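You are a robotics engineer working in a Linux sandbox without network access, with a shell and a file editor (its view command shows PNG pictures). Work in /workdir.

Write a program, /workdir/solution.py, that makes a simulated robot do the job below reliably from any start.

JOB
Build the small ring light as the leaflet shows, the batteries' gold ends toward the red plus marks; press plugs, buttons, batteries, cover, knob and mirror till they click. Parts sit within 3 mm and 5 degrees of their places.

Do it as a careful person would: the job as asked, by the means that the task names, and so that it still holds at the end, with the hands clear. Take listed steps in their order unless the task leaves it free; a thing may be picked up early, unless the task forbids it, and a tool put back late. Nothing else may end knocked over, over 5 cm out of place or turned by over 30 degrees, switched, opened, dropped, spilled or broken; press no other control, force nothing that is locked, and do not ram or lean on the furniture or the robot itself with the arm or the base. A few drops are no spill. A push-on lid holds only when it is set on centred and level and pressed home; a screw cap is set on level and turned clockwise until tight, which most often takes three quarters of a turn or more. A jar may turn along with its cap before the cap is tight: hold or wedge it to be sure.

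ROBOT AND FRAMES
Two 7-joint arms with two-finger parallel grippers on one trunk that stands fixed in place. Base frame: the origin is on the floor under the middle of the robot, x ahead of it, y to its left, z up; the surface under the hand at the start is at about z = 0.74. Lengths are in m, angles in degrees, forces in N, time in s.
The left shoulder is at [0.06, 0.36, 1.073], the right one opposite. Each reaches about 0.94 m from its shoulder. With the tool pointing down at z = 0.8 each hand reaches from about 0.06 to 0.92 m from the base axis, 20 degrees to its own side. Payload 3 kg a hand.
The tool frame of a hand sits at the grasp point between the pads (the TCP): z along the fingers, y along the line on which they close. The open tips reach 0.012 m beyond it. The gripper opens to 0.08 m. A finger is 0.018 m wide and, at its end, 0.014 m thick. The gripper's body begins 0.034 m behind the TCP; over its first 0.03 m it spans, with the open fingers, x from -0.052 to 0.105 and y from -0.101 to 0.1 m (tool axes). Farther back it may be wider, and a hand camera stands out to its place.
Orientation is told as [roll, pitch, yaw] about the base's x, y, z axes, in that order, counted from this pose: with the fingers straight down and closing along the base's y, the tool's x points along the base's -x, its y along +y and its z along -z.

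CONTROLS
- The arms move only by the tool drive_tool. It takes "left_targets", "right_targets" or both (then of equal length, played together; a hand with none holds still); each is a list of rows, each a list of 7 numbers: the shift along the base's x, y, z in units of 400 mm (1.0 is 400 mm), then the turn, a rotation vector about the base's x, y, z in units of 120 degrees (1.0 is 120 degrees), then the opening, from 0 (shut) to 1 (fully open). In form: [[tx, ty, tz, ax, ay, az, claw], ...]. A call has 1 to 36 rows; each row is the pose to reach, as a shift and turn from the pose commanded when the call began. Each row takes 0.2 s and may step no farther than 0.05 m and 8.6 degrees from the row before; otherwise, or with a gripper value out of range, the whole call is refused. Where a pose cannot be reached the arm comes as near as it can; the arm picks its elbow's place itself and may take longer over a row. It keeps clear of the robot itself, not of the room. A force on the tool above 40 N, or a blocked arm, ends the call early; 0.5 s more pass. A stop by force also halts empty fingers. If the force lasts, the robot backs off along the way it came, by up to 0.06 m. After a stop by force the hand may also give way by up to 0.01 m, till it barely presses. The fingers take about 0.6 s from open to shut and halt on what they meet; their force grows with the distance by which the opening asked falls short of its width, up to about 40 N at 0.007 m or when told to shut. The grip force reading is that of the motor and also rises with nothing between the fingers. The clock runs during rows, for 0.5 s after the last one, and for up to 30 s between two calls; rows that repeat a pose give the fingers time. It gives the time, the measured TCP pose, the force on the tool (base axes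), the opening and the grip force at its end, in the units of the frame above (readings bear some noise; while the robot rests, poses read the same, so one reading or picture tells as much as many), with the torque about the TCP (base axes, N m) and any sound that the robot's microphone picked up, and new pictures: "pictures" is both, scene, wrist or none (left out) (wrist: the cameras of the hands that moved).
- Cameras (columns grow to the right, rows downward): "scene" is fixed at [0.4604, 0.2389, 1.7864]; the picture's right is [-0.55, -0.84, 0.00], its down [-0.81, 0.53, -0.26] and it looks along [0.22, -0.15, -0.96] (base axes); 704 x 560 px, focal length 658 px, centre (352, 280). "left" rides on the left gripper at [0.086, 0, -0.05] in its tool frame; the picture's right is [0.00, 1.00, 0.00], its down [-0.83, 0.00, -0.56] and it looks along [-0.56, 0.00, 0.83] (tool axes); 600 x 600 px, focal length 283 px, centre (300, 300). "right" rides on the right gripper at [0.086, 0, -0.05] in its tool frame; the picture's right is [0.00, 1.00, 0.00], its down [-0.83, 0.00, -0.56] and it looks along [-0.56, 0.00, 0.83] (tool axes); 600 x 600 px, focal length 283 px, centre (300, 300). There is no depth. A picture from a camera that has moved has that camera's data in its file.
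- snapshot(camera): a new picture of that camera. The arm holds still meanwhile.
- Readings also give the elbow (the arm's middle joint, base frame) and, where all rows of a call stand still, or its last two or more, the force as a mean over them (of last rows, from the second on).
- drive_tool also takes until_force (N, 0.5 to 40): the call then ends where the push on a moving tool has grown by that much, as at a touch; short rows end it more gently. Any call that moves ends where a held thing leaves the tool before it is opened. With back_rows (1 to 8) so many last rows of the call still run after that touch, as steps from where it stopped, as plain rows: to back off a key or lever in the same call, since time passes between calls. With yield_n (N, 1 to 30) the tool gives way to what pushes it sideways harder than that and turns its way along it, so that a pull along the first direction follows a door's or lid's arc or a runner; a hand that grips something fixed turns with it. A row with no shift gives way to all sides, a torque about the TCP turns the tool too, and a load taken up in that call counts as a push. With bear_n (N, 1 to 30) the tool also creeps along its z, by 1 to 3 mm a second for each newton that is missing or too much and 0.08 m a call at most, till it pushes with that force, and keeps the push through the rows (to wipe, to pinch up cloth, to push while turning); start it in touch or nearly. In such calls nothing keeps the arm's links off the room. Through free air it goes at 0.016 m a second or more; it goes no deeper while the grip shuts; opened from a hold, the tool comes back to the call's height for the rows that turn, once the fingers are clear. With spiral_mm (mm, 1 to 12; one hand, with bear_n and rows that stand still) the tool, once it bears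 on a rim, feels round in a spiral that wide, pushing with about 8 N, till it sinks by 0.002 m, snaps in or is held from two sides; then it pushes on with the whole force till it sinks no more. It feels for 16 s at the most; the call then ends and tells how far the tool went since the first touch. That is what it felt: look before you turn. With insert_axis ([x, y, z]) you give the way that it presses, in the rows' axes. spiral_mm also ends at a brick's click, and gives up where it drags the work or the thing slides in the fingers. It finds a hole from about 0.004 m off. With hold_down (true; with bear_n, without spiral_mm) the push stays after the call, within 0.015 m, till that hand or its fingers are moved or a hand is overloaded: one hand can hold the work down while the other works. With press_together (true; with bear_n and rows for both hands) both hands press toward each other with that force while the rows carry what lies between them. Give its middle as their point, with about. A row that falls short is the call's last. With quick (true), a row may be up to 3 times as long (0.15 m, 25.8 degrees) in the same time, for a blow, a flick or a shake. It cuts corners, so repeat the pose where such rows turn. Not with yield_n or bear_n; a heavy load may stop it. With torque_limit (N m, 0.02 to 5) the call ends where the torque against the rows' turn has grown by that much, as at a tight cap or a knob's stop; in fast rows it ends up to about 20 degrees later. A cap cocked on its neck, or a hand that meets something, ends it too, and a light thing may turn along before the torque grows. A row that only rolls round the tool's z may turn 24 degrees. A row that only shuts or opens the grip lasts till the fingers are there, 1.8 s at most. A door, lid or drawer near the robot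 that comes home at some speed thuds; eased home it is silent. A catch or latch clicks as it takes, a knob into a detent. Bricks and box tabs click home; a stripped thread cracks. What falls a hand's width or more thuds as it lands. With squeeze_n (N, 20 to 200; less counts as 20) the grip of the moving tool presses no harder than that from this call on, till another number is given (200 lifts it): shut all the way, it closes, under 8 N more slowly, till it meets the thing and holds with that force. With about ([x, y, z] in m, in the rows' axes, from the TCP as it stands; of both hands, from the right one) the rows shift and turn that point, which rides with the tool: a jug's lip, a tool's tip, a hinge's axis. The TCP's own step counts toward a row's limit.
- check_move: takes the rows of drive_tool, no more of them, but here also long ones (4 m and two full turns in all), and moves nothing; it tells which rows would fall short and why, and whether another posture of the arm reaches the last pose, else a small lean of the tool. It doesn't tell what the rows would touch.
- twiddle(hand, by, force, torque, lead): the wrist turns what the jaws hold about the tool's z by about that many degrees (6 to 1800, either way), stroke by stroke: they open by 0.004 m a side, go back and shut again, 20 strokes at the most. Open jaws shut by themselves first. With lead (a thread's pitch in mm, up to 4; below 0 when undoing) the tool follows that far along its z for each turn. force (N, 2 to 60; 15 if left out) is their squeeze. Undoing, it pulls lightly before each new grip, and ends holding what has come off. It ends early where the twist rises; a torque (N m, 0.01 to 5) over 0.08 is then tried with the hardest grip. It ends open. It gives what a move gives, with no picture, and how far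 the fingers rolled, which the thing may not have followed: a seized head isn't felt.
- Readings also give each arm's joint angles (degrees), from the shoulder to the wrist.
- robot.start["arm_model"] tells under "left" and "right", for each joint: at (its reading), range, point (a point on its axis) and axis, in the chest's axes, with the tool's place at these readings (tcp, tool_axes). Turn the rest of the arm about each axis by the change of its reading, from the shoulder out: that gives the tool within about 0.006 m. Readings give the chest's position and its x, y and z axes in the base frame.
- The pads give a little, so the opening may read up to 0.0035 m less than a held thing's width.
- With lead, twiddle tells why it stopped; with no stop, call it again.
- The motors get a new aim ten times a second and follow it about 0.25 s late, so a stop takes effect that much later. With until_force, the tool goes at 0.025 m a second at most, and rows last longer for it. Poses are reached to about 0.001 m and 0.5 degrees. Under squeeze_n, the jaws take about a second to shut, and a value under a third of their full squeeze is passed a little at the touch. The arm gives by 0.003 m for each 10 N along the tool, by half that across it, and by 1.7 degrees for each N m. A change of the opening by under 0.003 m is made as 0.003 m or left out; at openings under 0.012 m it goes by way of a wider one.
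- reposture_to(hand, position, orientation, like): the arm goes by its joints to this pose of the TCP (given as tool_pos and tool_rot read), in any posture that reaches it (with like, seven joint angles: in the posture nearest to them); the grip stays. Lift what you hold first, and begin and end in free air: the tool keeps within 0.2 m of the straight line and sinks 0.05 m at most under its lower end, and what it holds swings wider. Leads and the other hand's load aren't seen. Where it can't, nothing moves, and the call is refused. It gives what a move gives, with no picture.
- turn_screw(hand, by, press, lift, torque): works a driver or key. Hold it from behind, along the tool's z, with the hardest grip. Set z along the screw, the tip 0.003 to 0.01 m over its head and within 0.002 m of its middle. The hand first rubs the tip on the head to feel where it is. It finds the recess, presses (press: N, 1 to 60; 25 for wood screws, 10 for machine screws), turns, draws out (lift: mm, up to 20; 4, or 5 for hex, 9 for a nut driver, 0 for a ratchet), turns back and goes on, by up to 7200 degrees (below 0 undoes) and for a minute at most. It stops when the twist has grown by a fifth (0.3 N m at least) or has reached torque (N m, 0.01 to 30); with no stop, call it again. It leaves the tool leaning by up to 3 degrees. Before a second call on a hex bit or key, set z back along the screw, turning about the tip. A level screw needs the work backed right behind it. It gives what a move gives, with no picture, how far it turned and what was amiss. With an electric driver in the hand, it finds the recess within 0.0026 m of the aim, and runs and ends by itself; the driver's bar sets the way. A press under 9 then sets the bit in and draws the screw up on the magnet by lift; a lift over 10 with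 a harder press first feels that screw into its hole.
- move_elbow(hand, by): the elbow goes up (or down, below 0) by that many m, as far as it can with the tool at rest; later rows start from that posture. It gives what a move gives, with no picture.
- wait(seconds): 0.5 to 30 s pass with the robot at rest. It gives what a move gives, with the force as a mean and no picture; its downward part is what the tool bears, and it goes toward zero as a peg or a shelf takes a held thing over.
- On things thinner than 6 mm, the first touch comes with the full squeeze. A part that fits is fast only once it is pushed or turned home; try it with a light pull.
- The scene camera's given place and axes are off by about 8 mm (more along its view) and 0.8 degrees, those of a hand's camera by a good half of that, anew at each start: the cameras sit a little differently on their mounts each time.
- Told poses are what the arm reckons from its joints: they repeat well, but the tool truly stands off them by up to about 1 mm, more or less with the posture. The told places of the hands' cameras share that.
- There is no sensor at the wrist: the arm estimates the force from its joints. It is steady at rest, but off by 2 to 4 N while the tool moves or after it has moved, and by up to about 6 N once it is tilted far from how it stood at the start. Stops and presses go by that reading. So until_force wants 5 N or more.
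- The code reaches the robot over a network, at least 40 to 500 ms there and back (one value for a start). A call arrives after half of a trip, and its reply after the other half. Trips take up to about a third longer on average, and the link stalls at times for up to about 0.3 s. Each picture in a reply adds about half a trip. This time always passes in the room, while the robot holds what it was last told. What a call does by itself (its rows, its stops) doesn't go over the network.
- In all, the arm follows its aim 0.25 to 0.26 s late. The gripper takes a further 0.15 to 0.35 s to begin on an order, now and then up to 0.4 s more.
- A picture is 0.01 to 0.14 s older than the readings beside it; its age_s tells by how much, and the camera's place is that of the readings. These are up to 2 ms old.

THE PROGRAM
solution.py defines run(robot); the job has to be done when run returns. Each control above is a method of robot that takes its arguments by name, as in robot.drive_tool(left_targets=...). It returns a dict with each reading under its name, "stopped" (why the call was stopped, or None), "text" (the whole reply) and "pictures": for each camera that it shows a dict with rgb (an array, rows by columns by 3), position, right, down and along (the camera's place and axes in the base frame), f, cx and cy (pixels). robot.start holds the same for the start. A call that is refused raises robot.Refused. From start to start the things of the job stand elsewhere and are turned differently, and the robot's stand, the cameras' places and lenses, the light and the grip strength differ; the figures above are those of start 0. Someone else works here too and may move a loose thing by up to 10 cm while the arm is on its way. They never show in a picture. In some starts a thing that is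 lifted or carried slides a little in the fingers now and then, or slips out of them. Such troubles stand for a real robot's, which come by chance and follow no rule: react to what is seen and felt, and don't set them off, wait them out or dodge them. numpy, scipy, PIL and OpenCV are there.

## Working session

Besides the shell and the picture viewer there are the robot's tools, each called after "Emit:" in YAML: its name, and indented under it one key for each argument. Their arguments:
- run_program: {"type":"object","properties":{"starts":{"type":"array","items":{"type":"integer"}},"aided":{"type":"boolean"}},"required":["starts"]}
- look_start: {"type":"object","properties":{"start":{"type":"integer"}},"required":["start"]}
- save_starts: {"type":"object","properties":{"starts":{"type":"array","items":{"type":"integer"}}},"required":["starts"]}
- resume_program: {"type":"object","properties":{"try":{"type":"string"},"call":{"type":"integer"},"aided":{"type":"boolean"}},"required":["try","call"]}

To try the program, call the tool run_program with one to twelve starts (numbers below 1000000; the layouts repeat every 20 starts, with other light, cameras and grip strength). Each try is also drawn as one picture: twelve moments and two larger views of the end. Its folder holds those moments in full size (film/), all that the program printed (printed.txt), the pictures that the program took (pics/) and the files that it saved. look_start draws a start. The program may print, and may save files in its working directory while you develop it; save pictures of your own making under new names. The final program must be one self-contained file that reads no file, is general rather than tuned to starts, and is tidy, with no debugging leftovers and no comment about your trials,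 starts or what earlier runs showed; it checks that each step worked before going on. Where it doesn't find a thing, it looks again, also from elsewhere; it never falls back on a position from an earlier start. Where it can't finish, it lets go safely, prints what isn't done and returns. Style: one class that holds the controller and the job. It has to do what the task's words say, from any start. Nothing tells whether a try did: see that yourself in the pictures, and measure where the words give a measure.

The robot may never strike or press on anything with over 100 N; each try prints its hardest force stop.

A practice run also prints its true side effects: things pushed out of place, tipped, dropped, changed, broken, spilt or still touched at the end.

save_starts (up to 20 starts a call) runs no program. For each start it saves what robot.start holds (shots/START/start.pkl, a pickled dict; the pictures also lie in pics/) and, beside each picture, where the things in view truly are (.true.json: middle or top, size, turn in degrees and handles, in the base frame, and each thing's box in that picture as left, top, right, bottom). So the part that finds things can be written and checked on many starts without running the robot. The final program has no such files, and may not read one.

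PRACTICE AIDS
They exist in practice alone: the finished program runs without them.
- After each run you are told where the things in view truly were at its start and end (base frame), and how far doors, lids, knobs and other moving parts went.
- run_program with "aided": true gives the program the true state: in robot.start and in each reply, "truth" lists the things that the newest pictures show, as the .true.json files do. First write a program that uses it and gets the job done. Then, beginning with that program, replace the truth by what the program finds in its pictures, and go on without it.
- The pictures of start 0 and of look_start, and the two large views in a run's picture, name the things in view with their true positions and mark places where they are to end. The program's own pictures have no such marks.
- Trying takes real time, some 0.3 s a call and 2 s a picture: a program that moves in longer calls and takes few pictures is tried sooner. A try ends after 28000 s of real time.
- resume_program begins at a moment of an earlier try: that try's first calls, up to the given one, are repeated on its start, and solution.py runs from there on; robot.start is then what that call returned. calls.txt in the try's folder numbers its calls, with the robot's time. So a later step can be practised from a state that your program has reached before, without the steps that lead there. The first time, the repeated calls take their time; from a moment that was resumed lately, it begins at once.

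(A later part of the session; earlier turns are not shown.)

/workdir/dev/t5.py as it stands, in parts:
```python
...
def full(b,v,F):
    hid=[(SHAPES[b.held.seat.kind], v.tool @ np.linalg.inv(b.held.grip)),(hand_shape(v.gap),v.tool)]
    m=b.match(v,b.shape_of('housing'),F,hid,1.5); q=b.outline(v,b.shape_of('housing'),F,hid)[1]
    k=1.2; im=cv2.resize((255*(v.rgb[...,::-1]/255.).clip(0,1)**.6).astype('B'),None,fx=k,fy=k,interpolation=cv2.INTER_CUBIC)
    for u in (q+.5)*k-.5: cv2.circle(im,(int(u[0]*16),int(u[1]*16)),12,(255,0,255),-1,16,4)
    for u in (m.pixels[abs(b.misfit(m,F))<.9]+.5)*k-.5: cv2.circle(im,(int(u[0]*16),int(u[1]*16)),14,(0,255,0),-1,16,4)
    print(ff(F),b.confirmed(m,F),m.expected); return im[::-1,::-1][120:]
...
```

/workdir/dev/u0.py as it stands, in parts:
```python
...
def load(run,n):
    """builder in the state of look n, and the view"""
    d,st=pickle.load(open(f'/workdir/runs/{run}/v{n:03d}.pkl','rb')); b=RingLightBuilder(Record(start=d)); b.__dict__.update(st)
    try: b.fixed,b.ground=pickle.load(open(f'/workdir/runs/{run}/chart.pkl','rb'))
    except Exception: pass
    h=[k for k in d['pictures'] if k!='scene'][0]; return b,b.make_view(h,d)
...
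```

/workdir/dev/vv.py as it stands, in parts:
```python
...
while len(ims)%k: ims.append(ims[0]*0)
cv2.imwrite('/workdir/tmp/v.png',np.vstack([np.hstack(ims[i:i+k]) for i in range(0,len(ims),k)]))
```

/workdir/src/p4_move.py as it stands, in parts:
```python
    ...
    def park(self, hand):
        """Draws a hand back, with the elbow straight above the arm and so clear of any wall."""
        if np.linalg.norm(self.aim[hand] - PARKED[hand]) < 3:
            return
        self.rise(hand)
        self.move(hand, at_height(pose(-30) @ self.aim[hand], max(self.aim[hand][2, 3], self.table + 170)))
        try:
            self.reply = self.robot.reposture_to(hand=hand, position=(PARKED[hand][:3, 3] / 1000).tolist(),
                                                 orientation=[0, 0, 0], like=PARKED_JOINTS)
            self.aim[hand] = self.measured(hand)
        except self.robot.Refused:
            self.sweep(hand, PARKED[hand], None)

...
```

View /workdir/runs/039_start343/film.png

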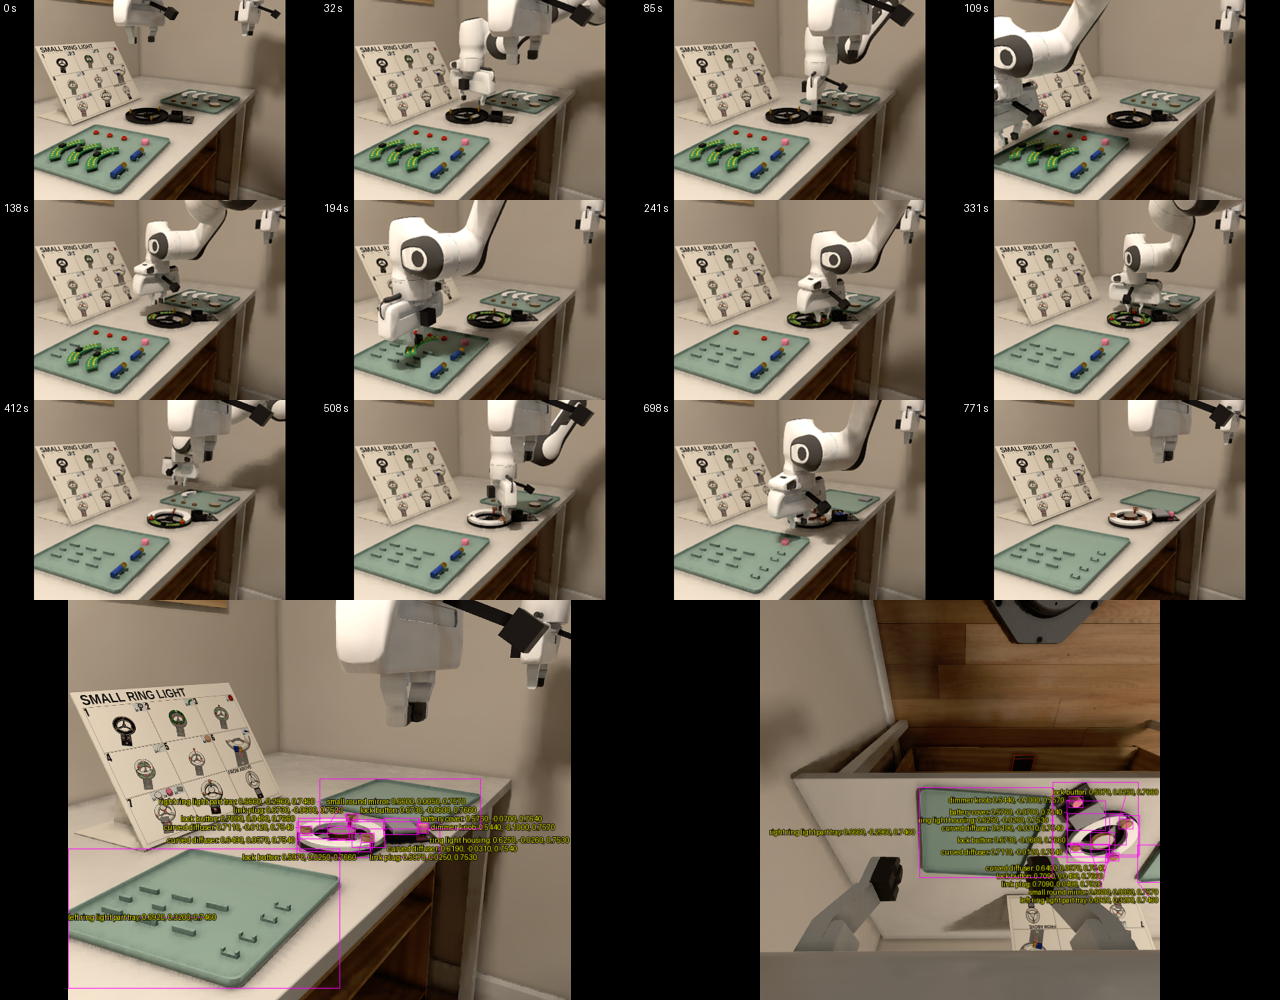

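```bash
cd /workdir && cat > dev/chk39.py <<'E'
import numpy as np
# H housing, D diffuser, B board, P plug, U button, T battery, C cover, K knob, M mirror : x y z turn
E={332:"H 583 69 753 -90;D 656 116 754 -29;D 656 22 754 -150;D 575 69 754 90;P 695 69 752;U 596 126 766;P 596 12 752;U 695 69 766;P 596 126 752;U 596 12 766;T 508 68 757 -90;C 517 69 764 -90;K 473 68 757;M 629 69 757",
333:"H 614 47 753 -93;B 685 -4 750 -153;D 690 90 754 -33;D 606 48 754 87;D 685 -3 754 -153;P 624 -11 752;U 624 -11 766;P 726 41 753;U 630 104 766;P 630 104 753;U 726 41 766;T 539 51 757 -93;C 548 51 764 -93;K 504 53 757;M 660 45 757",
334:"H 635 35 753 76;D 576 98 754 16;D 553 8 754 136;D 643 33 754 -104;U 636 94 766;P 636 94 752;U 526 63 766;U 608 -17 766;T 708 17 757 76;T 690 21 757 76;C 699 19 764 -104;K 742 8 757;M 590 47 757",
335:"H 576 0 753 -89;D 649 48 754 -29;D 569 1 754 90;D 650 -45 754 -149;P 589 58 753;U 589 58 766;P 590 -57 753;U 689 2 766;P 689 2 753;U 590 -57 766;T 502 -1 758 -89;C 511 0 764 -89;K 467 -1 757;M 623 1 757",
336:"H 647 24 753 95;B 654 25 750 -84;D 570 64 754 35;B 578 -29 750 156;D 655 25 754 -85;D 578 -29 754 156;P 628 80 753;U 535 14 766;U 639 -34 766;P 639 -34 753;U 628 80 766;T 721 31 757 95;T 703 30 757 94;C 712 30 764 -84;K 756 35 757;M 601 20 757",
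337:"H 614 63 753 -87;D 685 113 754 -27;D 607 63 754 93;D 690 20 754 -147;P 630 6 752;U 630 6 766;U 624 121 766;P 726 68 752;U 726 68 766;T 539 59 757 -87;C 548 60 764 -87;K 504 57 757;M 660 65 757",
338:"H 586 178 753 -84;D 578 177 754 97;D 664 140 754 -144;D 653 232 754 -23;U 593 236 766;P 697 190 752;U 697 190 766;P 593 236 752;U 605 122 766;T 512 169 757 -84;C 520 170 764 -84;K 477 165 757;M 632 183 757",
339:"H 592 100 753 77;D 532 163 754 17;D 600 99 754 -103;D 511 72 754 137;P 566 48 752;U 566 48 766;U 593 159 766;U 483 126 766;T 665 83 757 76;T 647 87 757 76;C 656 85 764 -103;K 699 75 757;M 547 111 757",
340:"H 645 138 753 -107;D 729 162 754 -46;D 638 141 754 73;D 702 72 754 -167;P 752 106 753;U 641 79 766;U 674 189 766;P 641 79 753;U 752 106 766;T 573 159 757 -106;C 582 157 764 -107;K 540 169 757;M 689 125 757",
341:"H 603 67 753 102;D 610 68 754 -77;D 541 5 754 163;D 521 96 754 43;U 577 120 766;U 493 43 766;P 602 8 752;U 602 8 766;T 676 83 757 102;T 658 79 757 103;C 667 81 764 -78;K 710 90 757;M 557 57 757",
342:"H 599 37 753 -96;D 677 75 754 -37;D 592 37 754 84;D 667 -18 754 -156;P 606 -22 752;U 619 92 766;U 711 24 766;P 711 24 752;U 606 -22 766;T 525 45 757 -96;C 534 44 764 -96;K 490 48 757;M 645 31 757",
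343:"H 625 -26 753 -48;D 649 57 754 12;D 619 -31 754 132;D 711 -12 754 -108;P 673 -60 752;U 709 49 766;P 597 25 753;U 597 25 766;P 709 49 752;U 673 -60 766;C 576 -70 764 -48;K 544 -100 757;M 660 5 757"}
pol=lambda r,a:np.array([r*np.cos(np.radians(a)),r*np.sin(np.radians(a))])
seats={'D':[(pol(54,a),a) for a in(60,180,300)],'B':[(pol(54,a),a) for a in(60,180,300)],'P':[(pol(66,a),None) for a in(0,120,240)],'T':[((-103,0),0),((-121,0),0)],'C':[((-112,0),0)],'K':[((-156,0),None)],'M':[((0,0),None)]}
seats['U']=seats['P']; Z=dict(D=754,B=750,P=752.5,U=766,T=757,C=764,K=757,M=757)
for s,t in E.items():
    it=[x.split() for x in t.split(';')]; h=np.array(it[0][1:],float); a=h[3]+90
    o=h[:2]+pol(46.3,a); R=np.array([pol(1,a),pol(1,a+90)]); w=0;wa=0;wz=0
    for k,*v in it[1:]:
        v=np.array(v,float); p=R@(v[:2]-o)
        d,ang=min(((np.linalg.norm(p-np.array(q)),an) for q,an in seats[k]),key=lambda x:x[0])
        w=max(w,d); wz=max(wz,abs(v[2]-Z[k]))
        if ang is not None:
            per=180 if k=='C' else 360; wa=max(wa,abs((v[3]-h[3]-ang+per/2)%per-per/2))
    print(s,len(it)-1,'listed; worst xy %.1f mm, z %.1f mm, turn %.0f deg'%(w,wz,wa))
E
python3 dev/chk39.py; ls runs/039_start343/pics | tail -12; ls runs/039_start343/pics | wc -l
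```

```text
332 13 listed; worst xy 1.0 mm, z 0.5 mm, turn 1 deg
333 14 listed; worst xy 0.7 mm, z 0.5 mm, turn 0 deg
334 12 listed; worst xy 0.8 mm, z 0.5 mm, turn 0 deg
335 13 listed; worst xy 1.3 mm, z 1.0 mm, turn 1 deg
336 15 listed; worst xy 1.5 mm, z 0.5 mm, turn 1 deg
337 12 listed; worst xy 0.9 mm, z 0.5 mm, turn 0 deg
338 12 listed; worst xy 1.5 mm, z 0.5 mm, turn 1 deg
339 12 listed; worst xy 1.4 mm, z 0.5 mm, turn 1 deg
340 12 listed; worst xy 1.1 mm, z 0.5 mm, turn 1 deg
341 12 listed; worst xy 1.6 mm, z 0.5 mm, turn 1 deg
342 12 listed; worst xy 1.3 mm, z 0.5 mm, turn 1 deg
343 12 listed; worst xy 1.1 mm, z 0.5 mm, turn 0 deg
543_left.json
543_left.png
546_left.json
546_left.png
552_left.json
552_left.png
576_right.json
576_right.png
578_right.json
578_right.png
584_right.json
584_right.png
162
```

```bash
cd /workdir && cat > dev/chk39b.py <<'E'
import glob,cv2,numpy as np,json
H={332:(583,69,-90),333:(614,47,-93),334:(635,35,76),335:(576,0,-89),336:(647,24,95),337:(614,63,-87),338:(586,178,-84),339:(592,100,77),340:(645,138,-107),341:(603,67,102),342:(599,37,-96),343:(625,-26,-48)}
pol=lambda r,a:np.array([r*np.cos(np.radians(a)),r*np.sin(np.radians(a))])
def top(f,h,z):
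    j=json.load(open(f[:-4]+'.json')); im=cv2.imread(f); a=h[2]+90; o=np.array(h[:2])+pol(46.3,a)
    u,v=np.mgrid[-185:95:0.9,-90:90:0.9]
    P=np.dstack([o+u[...,None]*pol(1,a)+v[...,None]*pol(1,a+90),np.full(u.shape,z)])/1000-np.array(j['position'])
    d=P@np.array(j['along']); x=P@np.array(j['right'])/d*j['f']+j['cx']; y=P@np.array(j['down'])/d*j['f']+j['cy']
    return cv2.remap(im,x.astype('f'),y.astype('f'),cv2.INTER_LINEAR)[::-1,::-1]
rows=[]
for s,h in H.items():
    fs=sorted(glob.glob(f'runs/039_start{s}/pics/*_[lr]*.png'))
    near=[]
    for f in fs:
        j=json.load(open(f[:-4]+'.json'))
        t=top(f,h,757); b=t[200:260,70:130].astype(int); blue=((b[...,0]>b[...,2]+40)).sum()
        near.append((blue,f))
    f=max(near)[1]
    a,b=top(f,h,757)[150:],top(fs[5],h,745)[150:]
    t=np.hstack([a]); cv2.putText(t,str(s),(2,14),0,0.5,(0,0,255),1); rows.append(cv2.resize(t,None,fx=1.5,fy=1.5))
cv2.imwrite('tmp/v.png',np.vstack([np.hstack(rows[i:i+4]) for i in(0,4,8)]))
E
python3 dev/chk39b.py; cat runs/039_start343/pics/584_right.json | head -c 600
```

```text
{"position": [0.5138, -0.1258, 0.8527], "right": [-0.6634, 0.7483, -0.0022], "down": [0.6188, 0.5502, 0.5608], "along": [0.4208, 0.3705, -0.828], "f": 283.0, "cx": 300.0, "cy": 300.0, "age_s": 0.014}
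```

View /workdir/tmp/v.png

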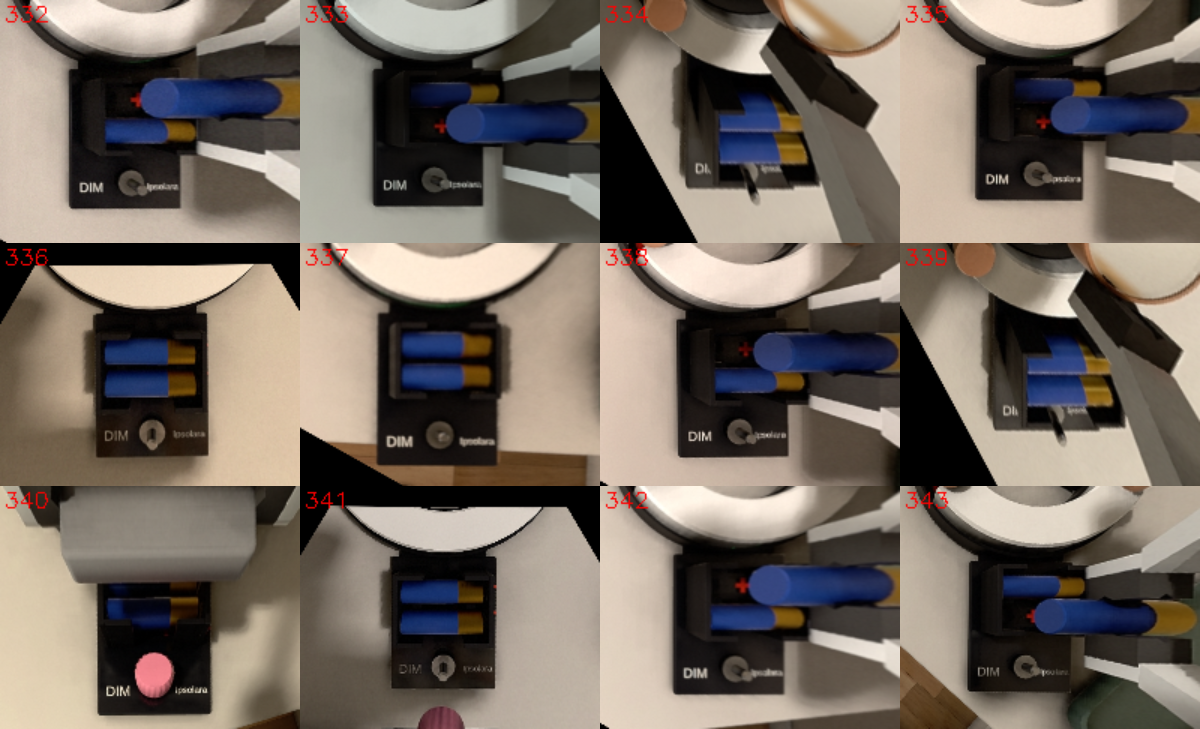

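```bash
cd /workdir && sed -e 's/t=top(f,h,757); b=t\[200:260,70:130\].astype(int); blue=((b\[...,0\]>b\[...,2\]+40)).sum()/t=top(f,h,745.7); b=t[205:255,75:125].astype(int); blue=((b[...,2]>2.2*b[...,1]+20)).sum()*(np.median(b)<45)/' -e 's/a,b=top(f,h,757)/a,b=top(f,h,745.7)/' -e 's/t=np.hstack(\[a\]);/t=np.hstack([a]); cv2.line(t,(100,30),(100,50),(0,255,0),1); cv2.line(t,(100,105),(100,125),(0,255,0),1);/' dev/chk39b.py > dev/chk39c.py && python3 dev/chk39c.py; grep -n "" runs/039_start342/calls.txt | sed -n 1p; ls runs/039_start342/film
```

```text
1:1 1.1 s drive_tool
00_0s.png
01_36s.png
02_65s.png
03_118s.png
04_168s.png
05_211s.png
06_295s.png
07_368s.png
08_511s.png
09_699s.png
10_776s.png
11_869s.png
```

View /workdir/tmp/v.png

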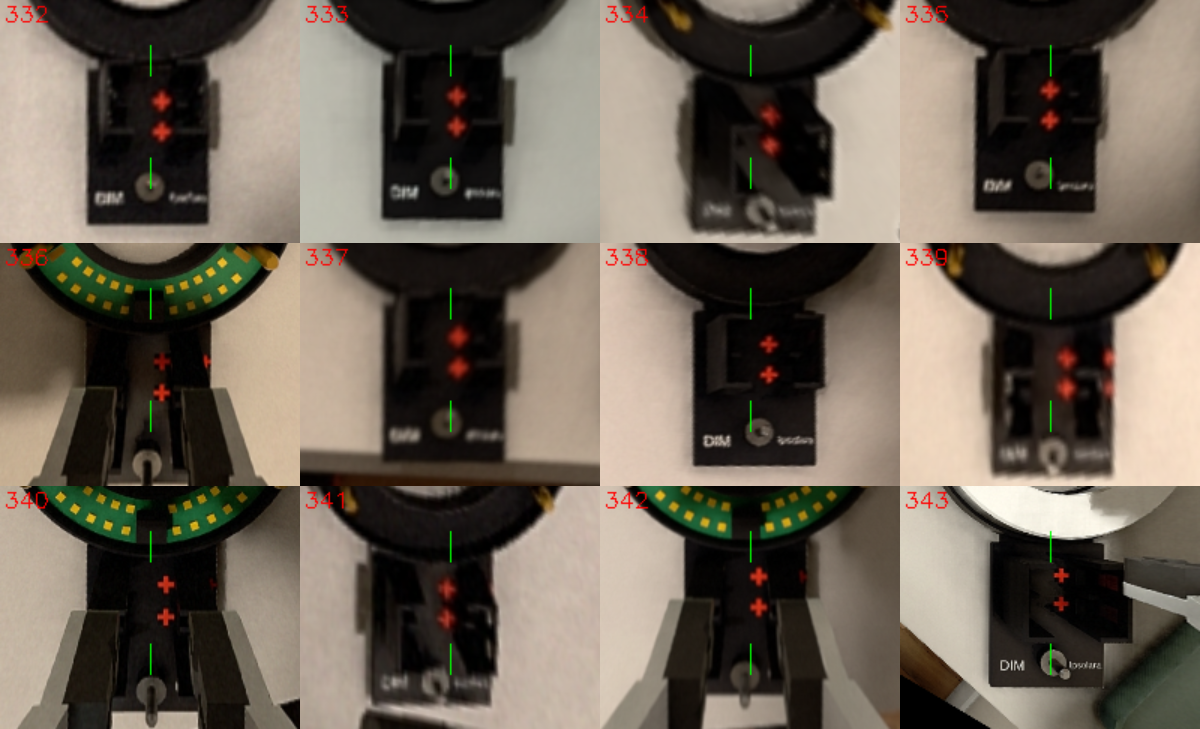

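Emit:
run_program:
  starts: [344,345,346,347,348,349,350,351,352,353,354,355]

```text
start 344: the program ran to its end; ended at 774 s after 548 calls; force stops 0; side effects: none; picture: runs/040_start344/film.png
truly, at the start (base frame, m): ring light housing middle [0.652, 0.096, 0.753], turned 82.0 degrees; curved lamp board middle [0.716, 0.451, 0.757], turned -79.0 degrees; curved diffuser middle [0.748, -0.232, 0.75], turned -85.0 degrees; curved lamp board middle [0.66, 0.44, 0.757], turned -79.0 degrees; curved diffuser middle [0.69, -0.237, 0.75], turned -85.0 degrees; curved lamp board middle [0.603, 0.428, 0.757], turned -79.0 degrees; curved diffuser middle [0.633, -0.243, 0.75], turned -85.0 degrees; link plug middle [0.744, 0.324, 0.748], turned -79.0 degrees; lock button middle [0.738, -0.102, 0.749], turned -85.0 degrees; link plug middle [0.693, 0.314, 0.748], turned -79.0 degrees; lock button middle [0.683, -0.107, 0.749], turned -85.0 degrees; link plug middle [0.642, 0.304, 0.748], turned -79.0 degrees; lock button middle [0.628, -0.112, 0.749], turned -85.0 degrees; blue battery middle [0.522, 0.446, 0.755], turned -79.0 degrees; blue battery middle [0.538, 0.362, 0.755], turned -79.0 degrees; battery cover middle [0.569, -0.282, 0.749], turned -85.0 degrees
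truly, at the end (base frame, m): ring light housing middle [0.647, 0.097, 0.753], turned 83.0 degrees; curved diffuser middle [0.58, 0.152, 0.754], turned 23.0 degrees; curved lamp board middle [0.569, 0.059, 0.75], turned 144.0 degrees; curved diffuser middle [0.654, 0.096, 0.754], turned -97.0 degrees; curved lamp board middle [0.58, 0.152, 0.75], turned 23.0 degrees; curved diffuser middle [0.569, 0.06, 0.754], turned 144.0 degrees; link plug middle [0.627, 0.042, 0.753], turned -143.0 degrees; lock button middle [0.535, 0.11, 0.766], turned -47.0 degrees; link plug middle [0.64, 0.156, 0.752], turned -24.0 degrees; lock button middle [0.627, 0.042, 0.766], turned -77.0 degrees; lock button middle [0.64, 0.156, 0.766], turned -46.0 degrees; blue battery middle [0.722, 0.089, 0.757], turned 83.0 degrees; blue battery middle [0.703, 0.091, 0.757], turned 83.0 degrees; battery cover middle [0.712, 0.09, 0.764], turned -97.0 degrees; dimmer knob middle [0.756, 0.085, 0.757], turned -70.0 degrees; small round mirror middle [0.601, 0.103, 0.757], turned -47.0 degrees
The ring light is built.

start 345: the program ran to its end; ended at 724 s after 521 calls; force stops 0; side effects: none; picture: runs/040_start345/film.png
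truly, at the start (base frame, m): ring light housing middle [0.534, 0.06, 0.753], turned -85.0 degrees; curved lamp board middle [0.604, 0.36, 0.757], turned -88.0 degrees; curved diffuser middle [0.609, -0.343, 0.75], turned -96.0 degrees; curved lamp board middle [0.546, 0.358, 0.757], turned -88.0 degrees; curved diffuser middle [0.551, -0.337, 0.75], turned -96.0 degrees; curved lamp board middle [0.488, 0.356, 0.757], turned -88.0 degrees; curved diffuser middle [0.494, -0.33, 0.75], turned -96.0 degrees; link plug middle [0.611, 0.23, 0.748], turned -88.0 degrees; lock button middle [0.625, -0.214, 0.749], turned -96.0 degrees; link plug middle [0.559, 0.228, 0.748], turned -88.0 degrees; lock button middle [0.57, -0.208, 0.749], turned -96.0 degrees; link plug middle [0.507, 0.226, 0.748], turned -88.0 degrees; lock button middle [0.515, -0.202, 0.749], turned -96.0 degrees; blue battery middle [0.411, 0.386, 0.755], turned -88.0 degrees; blue battery middle [0.414, 0.301, 0.755], turned -88.0 degrees; battery cover middle [0.423, -0.356, 0.749], turned -96.0 degrees
truly, at the end (base frame, m): ring light housing middle [0.53, 0.059, 0.753], turned -85.0 degrees; curved diffuser middle [0.522, 0.059, 0.754], turned 95.0 degrees; curved diffuser middle [0.6, 0.112, 0.754], turned -26.0 degrees; curved lamp board middle [0.607, 0.019, 0.75], turned -145.0 degrees; curved diffuser middle [0.607, 0.019, 0.754], turned -145.0 degrees; link plug middle [0.548, 0.003, 0.752], turned -165.0 degrees; lock button middle [0.642, 0.069, 0.766], turned -106.0 degrees; link plug middle [0.539, 0.117, 0.752], turned -127.0 degrees; lock button middle [0.539, 0.117, 0.766], turned -76.0 degrees; link plug middle [0.642, 0.069, 0.752], turned -66.0 degrees; lock button middle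 [0.548, 0.003, 0.766], turned -76.0 degrees; battery cover middle [0.465, 0.054, 0.764], turned -85.0 degrees; dimmer knob middle [0.421, 0.05, 0.757], turned -68.0 degrees; small round mirror middle [0.576, 0.063, 0.757], turned -76.0 degrees; left ring light part tray middle [0.513, 0.315, 0.746], turned -88.0 degrees; right ring light part tray middle [0.521, -0.291, 0.746], turned -96.0 degrees
The ring light is built.

start 346: the program ran to its end; ended at 814 s after 589 calls; force stops 0; side effects: none; picture: runs/040_start346/film.png
truly, at the start (base frame, m): ring light housing middle [0.732, 0.197, 0.753], turned -98.0 degrees; curved lamp board middle [0.796, 0.504, 0.757], turned -104.0 degrees; curved diffuser middle [0.787, -0.108, 0.75], turned -90.0 degrees; curved lamp board middle [0.74, 0.518, 0.757], turned -104.0 degrees; curved diffuser middle [0.729, -0.108, 0.75], turned -90.0 degrees; curved lamp board middle [0.684, 0.532, 0.757], turned -104.0 degrees; curved diffuser middle [0.671, -0.107, 0.75], turned -90.0 degrees; link plug middle [0.765, 0.377, 0.748], turned -104.0 degrees; lock button middle [0.789, 0.022, 0.749], turned -90.0 degrees; link plug middle [0.715, 0.39, 0.748], turned -104.0 degrees; lock button middle [0.734, 0.022, 0.749], turned -90.0 degrees; link plug middle [0.665, 0.403, 0.748], turned -104.0 degrees; lock button middle [0.679, 0.023, 0.749], turned -90.0 degrees; blue battery middle [0.618, 0.583, 0.755], turned -104.0 degrees; blue battery middle [0.597, 0.501, 0.755], turned -104.0 degrees; battery cover middle [0.603, -0.14, 0.749], turned -90.0 degrees
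truly, at the end (base frame, m): ring light housing middle [0.695, 0.198, 0.753], turned -99.0 degrees; curved diffuser middle [0.688, 0.199, 0.754], turned 81.0 degrees; curved diffuser middle [0.76, 0.14, 0.754], turned -159.0 degrees; curved diffuser middle [0.774, 0.233, 0.754], turned -38.0 degrees; link plug middle [0.699, 0.14, 0.752], turned -54.0 degrees; lock button middle [0.699, 0.14, 0.766], turned -69.0 degrees; lock button middle [0.806, 0.18, 0.766], turned -69.0 degrees; link plug middle [0.806, 0.18, 0.753], turned -119.0 degrees; lock button middle [0.717, 0.252, 0.766], turned -69.0 degrees; blue battery middle [0.621, 0.21, 0.757], turned -99.0 degrees; blue battery middle [0.639, 0.207, 0.757], turned -99.0 degrees; battery cover middle [0.63, 0.209, 0.764], turned -99.0 degrees; dimmer knob middle [0.587, 0.216, 0.757], turned -114.0 degrees; small round mirror middle [0.741, 0.191, 0.757], turned -70.0 degrees; left ring light part tray middle [0.696, 0.486, 0.746], turned -104.0 degrees
The ring light is built.

start 347: the program ran to its end; ended at 910 s after 596 calls; force stops 0; side effects: none; picture: runs/040_start347/film.png
truly, at the start (base frame, m): ring light housing middle [0.758, -0.039, 0.753], turned 97.0 degrees; curved lamp board middle [0.846, 0.295, 0.757], turned -106.0 degrees; curved diffuser middle [0.836, -0.387, 0.75], turned -95.0 degrees; curved lamp board middle [0.79, 0.311, 0.757], turned -106.0 degrees; curved diffuser middle [0.778, -0.382, 0.75], turned -95.0 degrees; curved lamp board middle [0.734, 0.327, 0.757], turned -106.0 degrees; curved diffuser middle [0.72, -0.377, 0.75], turned -95.0 degrees; link plug middle [0.811, 0.17, 0.748], turned -106.0 degrees; lock button middle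 [0.849, -0.257, 0.749], turned -95.0 degrees; link plug middle [0.761, 0.184, 0.748], turned -106.0 degrees; lock button middle [0.794, -0.253, 0.749], turned -95.0 degrees; link plug middle [0.712, 0.198, 0.748], turned -106.0 degrees; lock button middle [0.739, -0.248, 0.749], turned -95.0 degrees; blue battery middle [0.67, 0.38, 0.755], turned -106.0 degrees; blue battery middle [0.647, 0.298, 0.755], turned -106.0 degrees; battery cover middle [0.651, -0.405, 0.749], turned -95.0 degrees
truly, at the end (base frame, m): ring light housing middle [0.674, 0.009, 0.753], turned 123.0 degrees; curved diffuser middle [0.68, 0.013, 0.754], turned -57.0 degrees; curved diffuser middle [0.588, 0.009, 0.754], turned 62.0 degrees; curved diffuser middle [0.638, -0.07, 0.754], turned -178.0 degrees; lock button middle [0.632, 0.05, 0.766], turned -63.0 degrees; link plug middle [0.58, -0.051, 0.752], turned -42.0 degrees; lock button middle [0.694, -0.046, 0.766], turned -77.0 degrees; lock button middle [0.58, -0.051, 0.766], turned -77.0 degrees; blue battery middle [0.722, 0.04, 0.757], turned 123.0 degrees; blue battery middle [0.737, 0.049, 0.757], turned 122.0 degrees; battery cover middle [0.73, 0.045, 0.764], turned -57.0 degrees; dimmer knob middle [0.767, 0.068, 0.757], turned -59.0 degrees; small round mirror middle [0.635, -0.016, 0.757], turned -62.0 degrees; right ring light part tray middle [0.747, -0.338, 0.746], turned -95.0 degrees; left ring light part tray middle [0.746, 0.28, 0.746], turned -106.0 degrees
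Trouble: the plug was not where it had been.
The ring light is built.

start 348: the program ran to its end; ended at 834 s after 537 calls; force stops 0; side effects: none; picture: runs/040_start348/film.png
truly, at the start (base frame, m): ring light housing middle [0.548, 0.043, 0.753], turned -94.0 degrees; curved lamp board middle [0.605, 0.358, 0.757], turned -88.0 degrees; curved diffuser middle [0.621, -0.281, 0.75], turned -96.0 degrees; curved lamp board middle [0.547, 0.356, 0.757], turned -88.0 degrees; curved diffuser middle [0.563, -0.275, 0.75], turned -96.0 degrees; curved lamp board middle [0.489, 0.354, 0.757], turned -88.0 degrees; curved diffuser middle [0.505, -0.269, 0.75], turned -96.0 degrees; link plug middle [0.611, 0.228, 0.748], turned -88.0 degrees; lock button middle [0.636, -0.152, 0.749], turned -96.0 degrees; link plug middle [0.559, 0.226, 0.748], turned -88.0 degrees; lock button middle [0.581, -0.147, 0.749], turned -96.0 degrees; link plug middle [0.507, 0.224, 0.748], turned -88.0 degrees; lock button middle [0.527, -0.141, 0.749], turned -96.0 degrees; blue battery middle [0.412, 0.384, 0.755], turned -88.0 degrees; blue battery middle [0.414, 0.299, 0.755], turned -88.0 degrees; battery cover middle [0.435, -0.295, 0.749], turned -96.0 degrees
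truly, at the end (base frame, m): ring light housing middle [0.544, 0.045, 0.753], turned -94.0 degrees; curved lamp board middle [0.535, 0.046, 0.75], turned 86.0 degrees; curved diffuser middle [0.621, 0.086, 0.754], turned -34.0 degrees; curved diffuser middle [0.536, 0.044, 0.754], turned 86.0 degrees; curved lamp board middle [0.62, 0.086, 0.75], turned -34.0 degrees; curved diffuser middle [0.614, -0.007, 0.754], turned -154.0 degrees; link plug middle [0.656, 0.037, 0.753], turned -75.0 degrees; lock button middle [0.553, -0.013, 0.766], turned -85.0 degrees; link plug middle [0.553, -0.013, 0.752], turned 165.0 degrees; lock button middle [0.561, 0.101, 0.766], turned -55.0 degrees; lock button middle [0.656, 0.037, 0.766], turned -100.0 degrees; blue battery middle [0.469, 0.05, 0.757], turned -94.0 degrees; battery cover middle [0.478, 0.049, 0.764], turned -94.0 degrees; dimmer knob middle [0.435, 0.052, 0.757], turned -77.0 degrees; small round mirror middle [0.59, 0.041, 0.757], turned -100.0 degrees; left ring light part tray middle [0.513, 0.313, 0.746], turned -88.0 degrees
Trouble: the cover was not where it had been.
The ring light is built.

start 349: the program ran to its end; ended at 1252 s after 753 calls; force stops 0; side effects: none; picture: runs/040_start349/film.png
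truly, at the start (base frame, m): ring light housing middle [0.697, 0.166, 0.753], turned -91.0 degrees; curved lamp board middle [0.761, 0.477, 0.757], turned -93.0 degrees; curved diffuser middle [0.791, -0.207, 0.75], turned -75.0 degrees; curved lamp board middle [0.703, 0.48, 0.757], turned -93.0 degrees; curved diffuser middle [0.735, -0.222, 0.75], turned -75.0 degrees; curved lamp board middle [0.645, 0.484, 0.757], turned -93.0 degrees; curved diffuser middle [0.679, -0.238, 0.75], turned -75.0 degrees; link plug middle [0.755, 0.347, 0.748], turned -93.0 degrees; lock button middle [0.758, -0.081, 0.749], turned -75.0 degrees; link plug middle [0.703, 0.35, 0.748], turned -93.0 degrees; lock button middle [0.705, -0.096, 0.749], turned -75.0 degrees; link plug middle [0.651, 0.353, 0.748], turned -93.0 degrees; lock button middle [0.652, -0.11, 0.749], turned -75.0 degrees; blue battery middle [0.571, 0.521, 0.755], turned -93.0 degrees; blue battery middle [0.566, 0.437, 0.755], turned -93.0 degrees; battery cover middle [0.623, -0.287, 0.749], turned -75.0 degrees
truly, at the end (base frame, m): ring light housing middle [0.688, 0.165, 0.753], turned -89.0 degrees; curved diffuser middle [0.681, 0.166, 0.754], turned 91.0 degrees; curved lamp board middle [0.68, 0.165, 0.75], turned 91.0 degrees; curved diffuser middle [0.762, 0.12, 0.754], turned -149.0 degrees; curved diffuser middle [0.761, 0.214, 0.754], turned -30.0 degrees; link plug middle [0.702, 0.108, 0.752], turned -33.0 degrees; lock button middle [0.701, 0.223, 0.766], turned 0.0 degrees; lock button middle [0.801, 0.167, 0.766], turned -29.0 degrees; link plug middle [0.801, 0.167, 0.753], turned -93.0 degrees; lock button middle [0.702, 0.108, 0.766], turned -59.0 degrees; blue battery middle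 [0.614, 0.164, 0.757], turned -89.0 degrees; battery cover middle [0.623, 0.165, 0.764], turned -89.0 degrees; dimmer knob middle [0.579, 0.164, 0.757], turned -93.0 degrees; small round mirror middle [0.735, 0.166, 0.757], turned -59.0 degrees; left ring light part tray middle [0.667, 0.44, 0.746], turned -93.0 degrees; right ring light part tray middle [0.69, -0.191, 0.746], turned -75.0 degrees
Trouble: the board does not go into its seat.
Trouble: the cover does not go into its seat.
The ring light is built.

start 350: the program ran to its end; ended at 701 s after 525 calls; force stops 0; side effects: none; picture: runs/040_start350/film.png
truly, at the start (base frame, m): ring light housing middle [0.593, -0.042, 0.753], turned 86.0 degrees; curved lamp board middle [0.621, 0.34, 0.757], turned -93.0 degrees; curved diffuser middle [0.641, -0.349, 0.75], turned -78.0 degrees; curved lamp board middle [0.564, 0.343, 0.757], turned -93.0 degrees; curved diffuser middle [0.585, -0.361, 0.75], turned -78.0 degrees; curved lamp board middle [0.506, 0.347, 0.757], turned -93.0 degrees; curved diffuser middle [0.528, -0.373, 0.75], turned -78.0 degrees; link plug middle [0.616, 0.21, 0.748], turned -93.0 degrees; lock button middle [0.616, -0.221, 0.749], turned -78.0 degrees; link plug middle [0.564, 0.213, 0.748], turned -93.0 degrees; lock button middle [0.562, -0.233, 0.749], turned -78.0 degrees; link plug middle [0.512, 0.216, 0.748], turned -93.0 degrees; lock button middle [0.508, -0.244, 0.749], turned -78.0 degrees; blue battery middle [0.432, 0.384, 0.755], turned -93.0 degrees; blue battery middle [0.427, 0.299, 0.755], turned -93.0 degrees; battery cover middle [0.469, -0.42, 0.749], turned -78.0 degrees
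truly, at the end (base frame, m): ring light housing middle [0.589, -0.041, 0.753], turned 87.0 degrees; curved diffuser middle [0.596, -0.041, 0.754], turned -93.0 degrees; curved lamp board middle [0.512, -0.083, 0.75], turned 146.0 degrees; curved diffuser middle [0.513, -0.083, 0.754], turned 146.0 degrees; curved diffuser middle [0.518, 0.01, 0.754], turned 27.0 degrees; lock button middle [0.579, 0.017, 0.766], turned -67.0 degrees; lock button middle [0.572, -0.097, 0.766], turned -66.0 degrees; link plug middle [0.579, 0.017, 0.752], turned 5.0 degrees; lock button middle [0.476, -0.034, 0.766], turned -67.0 degrees; blue battery middle [0.645, -0.044, 0.757], turned 86.0 degrees; blue battery middle [0.663, -0.045, 0.757], turned 87.0 degrees; battery cover middle [0.654, -0.045, 0.764], turned -94.0 degrees; dimmer knob middle [0.698, -0.047, 0.757], turned -83.0 degrees; small round mirror middle [0.542, -0.038, 0.757], turned -67.0 degrees; left ring light part tray middle [0.526, 0.303, 0.746], turned -93.0 degrees; right ring light part tray middle [0.541, -0.327, 0.746], turned -78.0 degrees
The ring light is built.

start 351: the program ran to its end; ended at 688 s after 527 calls; force stops 0; side effects: none; picture: runs/040_start351/film.png
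truly, at the start (base frame, m): ring light housing middle [0.525, -0.019, 0.753], turned -79.0 degrees; curved lamp board middle [0.628, 0.291, 0.757], turned -94.0 degrees; curved diffuser middle [0.637, -0.348, 0.75], turned -93.0 degrees; curved lamp board middle [0.57, 0.295, 0.757], turned -94.0 degrees; curved diffuser middle [0.579, -0.345, 0.75], turned -93.0 degrees; curved lamp board middle [0.512, 0.299, 0.757], turned -94.0 degrees; curved diffuser middle [0.521, -0.342, 0.75], turned -93.0 degrees; link plug middle [0.62, 0.161, 0.748], turned -94.0 degrees; lock button middle [0.645, -0.218, 0.749], turned -93.0 degrees; link plug middle [0.568, 0.165, 0.748], turned -94.0 degrees; lock button middle [0.59, -0.216, 0.749], turned -93.0 degrees; link plug middle [0.516, 0.168, 0.748], turned -94.0 degrees; lock button middle [0.535, -0.213, 0.749], turned -93.0 degrees; blue battery middle [0.438, 0.337, 0.755], turned -94.0 degrees; blue battery middle [0.432, 0.252, 0.755], turned -94.0 degrees; battery cover middle [0.452, -0.372, 0.749], turned -93.0 degrees
truly, at the end (base frame, m): ring light housing middle [0.519, -0.019, 0.753], turned -79.0 degrees; curved diffuser middle [0.583, 0.04, 0.754], turned -19.0 degrees; curved diffuser middle [0.512, -0.02, 0.754], turned 101.0 degrees; curved diffuser middle [0.601, -0.051, 0.754], turned -140.0 degrees; link plug middle [0.543, -0.073, 0.752], turned 173.0 degrees; lock button middle [0.522, 0.039, 0.766], turned -67.0 degrees; link plug middle [0.63, 0.002, 0.752], turned -68.0 degrees; lock button middle [0.63, 0.002, 0.766], turned -68.0 degrees; lock button middle [0.543, -0.073, 0.766], turned -67.0 degrees; blue battery middle [0.446, -0.033, 0.757], turned -79.0 degrees; battery cover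 middle [0.455, -0.031, 0.764], turned -80.0 degrees; dimmer knob middle [0.412, -0.04, 0.757], turned -53.0 degrees; small round mirror middle [0.565, -0.011, 0.757], turned -67.0 degrees; right ring light part tray middle [0.546, -0.301, 0.746], turned -93.0 degrees; left ring light part tray middle [0.533, 0.255, 0.746], turned -94.0 degrees
Trouble: the cover was not where it had been.
The ring light is built.

start 352: the program ran to its end; ended at 746 s after 534 calls; force stops 0; side effects: none; picture: runs/040_start352/film.png
truly, at the start (base frame, m): ring light housing middle [0.523, 0.06, 0.753], turned -90.0 degrees; curved lamp board middle [0.61, 0.359, 0.757], turned -92.0 degrees; curved diffuser middle [0.639, -0.233, 0.75], turned -77.0 degrees; curved lamp board middle [0.552, 0.361, 0.757], turned -92.0 degrees; curved diffuser middle [0.583, -0.246, 0.75], turned -77.0 degrees; curved lamp board middle [0.494, 0.363, 0.757], turned -92.0 degrees; curved diffuser middle [0.526, -0.259, 0.75], turned -77.0 degrees; link plug middle [0.607, 0.229, 0.748], turned -92.0 degrees; lock button middle [0.613, -0.106, 0.749], turned -77.0 degrees; link plug middle [0.555, 0.231, 0.748], turned -92.0 degrees; lock button middle [0.559, -0.118, 0.749], turned -77.0 degrees; link plug middle [0.503, 0.233, 0.748], turned -92.0 degrees; lock button middle [0.505, -0.13, 0.749], turned -77.0 degrees; blue battery middle [0.419, 0.399, 0.755], turned -92.0 degrees; blue battery middle [0.416, 0.314, 0.755], turned -92.0 degrees; battery cover middle [0.468, -0.305, 0.749], turned -77.0 degrees
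truly, at the end (base frame, m): ring light housing middle [0.519, 0.06, 0.753], turned -90.0 degrees; curved diffuser middle [0.512, 0.06, 0.754], turned 90.0 degrees; curved diffuser middle [0.594, 0.013, 0.754], turned -150.0 degrees; curved diffuser middle [0.593, 0.107, 0.754], turned -30.0 degrees; link plug middle [0.533, 0.003, 0.753], turned 164.0 degrees; lock button middle [0.533, 0.117, 0.766], turned -63.0 degrees; link plug middle [0.533, 0.117, 0.753], turned -125.0 degrees; lock button middle [0.632, 0.06, 0.766], turned -77.0 degrees; link plug middle [0.632, 0.06, 0.753], turned -70.0 degrees; lock button middle [0.533, 0.003, 0.766], turned -77.0 degrees; blue battery middle [0.445, 0.06, 0.757], turned -90.0 degrees; battery cover middle [0.454, 0.06, 0.764], turned -90.0 degrees; dimmer knob middle [0.41, 0.06, 0.757], turned -77.0 degrees; small round mirror middle [0.566, 0.06, 0.757], turned -78.0 degrees; left ring light part tray middle [0.515, 0.321, 0.746], turned -92.0 degrees; right ring light part tray middle [0.539, -0.213, 0.746], turned -77.0 degrees
The ring light is built.

start 353: the program ran to its end; ended at 798 s after 573 calls; force stops 0; side effects: none; picture: runs/040_start353/film.png
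truly, at the start (base frame, m): ring light housing middle [0.62, 0.047, 0.753], turned -93.0 degrees; curved lamp board middle [0.729, 0.372, 0.757], turned -96.0 degrees; curved diffuser middle [0.713, -0.264, 0.75], turned -91.0 degrees; curved lamp board middle [0.672, 0.377, 0.757], turned -96.0 degrees; curved diffuser middle [0.655, -0.263, 0.75], turned -91.0 degrees; curved lamp board middle [0.614, 0.383, 0.757], turned -96.0 degrees; curved diffuser middle [0.597, -0.261, 0.75], turned -91.0 degrees; link plug middle [0.718, 0.242, 0.748], turned -96.0 degrees; lock button middle [0.718, -0.134, 0.749], turned -91.0 degrees; link plug middle [0.667, 0.247, 0.748], turned -96.0 degrees; lock button middle [0.663, -0.133, 0.749], turned -91.0 degrees; link plug middle [0.615, 0.252, 0.748], turned -96.0 degrees; lock button middle [0.608, -0.131, 0.749], turned -91.0 degrees; blue battery middle [0.541, 0.423, 0.755], turned -96.0 degrees; blue battery middle [0.533, 0.339, 0.755], turned -96.0 degrees; battery cover middle [0.529, -0.292, 0.749], turned -91.0 degrees
truly, at the end (base frame, m): ring light housing middle [0.614, 0.046, 0.753], turned -93.0 degrees; curved lamp board middle [0.685, -0.005, 0.75], turned -154.0 degrees; curved diffuser middle [0.691, 0.088, 0.754], turned -33.0 degrees; curved diffuser middle [0.607, 0.047, 0.754], turned 87.0 degrees; curved lamp board middle [0.69, 0.089, 0.75], turned -34.0 degrees; curved diffuser middle [0.685, -0.004, 0.754], turned -153.0 degrees; link plug middle [0.624, -0.012, 0.752], turned -24.0 degrees; lock button middle [0.631, 0.102, 0.766], turned -75.0 degrees; link plug middle [0.631, 0.102, 0.752], turned -144.0 degrees; lock button middle [0.624, -0.012, 0.766], turned -80.0 degrees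; link plug middle [0.727, 0.039, 0.752], turned -84.0 degrees; lock button middle [0.727, 0.039, 0.766], turned -80.0 degrees; battery cover middle [0.549, 0.05, 0.764], turned -93.0 degrees; dimmer knob middle [0.505, 0.053, 0.757], turned -83.0 degrees; small round mirror middle [0.661, 0.043, 0.757], turned -79.0 degrees; left ring light part tray middle [0.632, 0.339, 0.746], turned -96.0 degrees
Trouble: the button was not where it had been.
The ring light is built.

start 354: the program ran to its end; ended at 775 s after 539 calls; force stops 0; side effects: none; picture: runs/040_start354/film.png
truly, at the start (base frame, m): ring light housing middle [0.639, 0.036, 0.753], turned 75.0 degrees; curved lamp board middle [0.73, 0.385, 0.757], turned -98.0 degrees; curved diffuser middle [0.719, -0.281, 0.75], turned -86.0 degrees; curved lamp board middle [0.673, 0.393, 0.757], turned -98.0 degrees; curved diffuser middle [0.661, -0.285, 0.75], turned -86.0 degrees; curved lamp board middle [0.615, 0.401, 0.757], turned -98.0 degrees; curved diffuser middle [0.603, -0.289, 0.75], turned -86.0 degrees; link plug middle [0.714, 0.256, 0.748], turned -98.0 degrees; lock button middle [0.712, -0.151, 0.749], turned -86.0 degrees; link plug middle [0.663, 0.263, 0.748], turned -98.0 degrees; lock button middle [0.657, -0.155, 0.749], turned -86.0 degrees; link plug middle [0.611, 0.27, 0.748], turned -98.0 degrees; lock button middle [0.602, -0.159, 0.749], turned -86.0 degrees; blue battery middle [0.544, 0.444, 0.755], turned -98.0 degrees; blue battery middle [0.533, 0.36, 0.755], turned -98.0 degrees; battery cover middle [0.538, -0.326, 0.749], turned -86.0 degrees
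truly, at the end (base frame, m): ring light housing middle [0.632, 0.034, 0.753], turned 74.0 degrees; curved diffuser middle [0.575, 0.099, 0.754], turned 14.0 degrees; curved diffuser middle [0.639, 0.032, 0.754], turned -106.0 degrees; curved diffuser middle [0.549, 0.009, 0.754], turned 134.0 degrees; link plug middle [0.604, -0.017, 0.752], turned -158.0 degrees; lock button middle [0.604, -0.017, 0.766], turned -57.0 degrees; link plug middle [0.524, 0.065, 0.752], turned -98.0 degrees; lock button middle [0.524, 0.065, 0.766], turned -58.0 degrees; link plug middle [0.635, 0.093, 0.752], turned -37.0 degrees; lock button middle [0.635, 0.093, 0.766], turned -57.0 degrees; blue battery middle [0.687, 0.019, 0.757], turned 74.0 degrees; blue battery middle [0.704, 0.014, 0.757], turned 73.0 degrees; battery cover middle [0.695, 0.016, 0.764], turned -106.0 degrees; dimmer knob middle [0.738, 0.004, 0.757], turned -99.0 degrees; small round mirror middle [0.588, 0.047, 0.757], turned -57.0 degrees; left ring light part tray middle [0.632, 0.356, 0.746], turned -98.0 degrees
The ring light is built.

start 355: the program ran to its end; ended at 770 s after 525 calls; force stops 0; side effects: none; picture: runs/040_start355/film.png
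truly, at the start (base frame, m): ring light housing middle [0.584, 0.001, 0.753], turned -89.0 degrees; curved lamp board middle [0.674, 0.367, 0.757], turned -82.0 degrees; curved diffuser middle [0.685, -0.301, 0.75], turned -93.0 degrees; curved lamp board middle [0.616, 0.359, 0.757], turned -82.0 degrees; curved diffuser middle [0.627, -0.298, 0.75], turned -93.0 degrees; curved lamp board middle [0.559, 0.352, 0.757], turned -82.0 degrees; curved diffuser middle [0.569, -0.296, 0.75], turned -93.0 degrees; link plug middle [0.693, 0.238, 0.748], turned -82.0 degrees; lock button middle [0.693, -0.172, 0.749], turned -93.0 degrees; link plug middle [0.641, 0.231, 0.748], turned -82.0 degrees; lock button middle [0.638, -0.169, 0.749], turned -93.0 degrees; link plug middle [0.59, 0.225, 0.748], turned -82.0 degrees; lock button middle [0.583, -0.166, 0.749], turned -93.0 degrees; blue battery middle [0.479, 0.374, 0.755], turned -82.0 degrees; blue battery middle [0.49, 0.29, 0.755], turned -82.0 degrees; battery cover middle [0.5, -0.325, 0.749], turned -93.0 degrees
truly, at the end (base frame, m): ring light housing middle [0.579, 0.001, 0.753], turned -89.0 degrees; curved diffuser middle [0.651, 0.049, 0.754], turned -29.0 degrees; curved diffuser middle [0.571, 0.001, 0.754], turned 91.0 degrees; curved lamp board middle [0.653, -0.044, 0.75], turned -149.0 degrees; curved diffuser middle [0.654, -0.043, 0.754], turned -149.0 degrees; link plug middle [0.594, -0.055, 0.752], turned 173.0 degrees; lock button middle [0.591, 0.059, 0.766], turned -76.0 degrees; link plug middle [0.691, 0.004, 0.752], turned -66.0 degrees; lock button middle [0.691, 0.004, 0.766], turned -76.0 degrees; lock button middle [0.594, -0.055, 0.766], turned -77.0 degrees; blue battery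 middle [0.504, 0.0, 0.757], turned -89.0 degrees; battery cover middle [0.513, 0.0, 0.764], turned -89.0 degrees; dimmer knob middle [0.469, -0.001, 0.757], turned -66.0 degrees; small round mirror middle [0.625, 0.003, 0.757], turned -72.0 degrees; left ring light part tray middle [0.587, 0.313, 0.746], turned -82.0 degrees; right ring light part tray middle [0.594, -0.255, 0.746], turned -93.0 degrees
The ring light is built.
```

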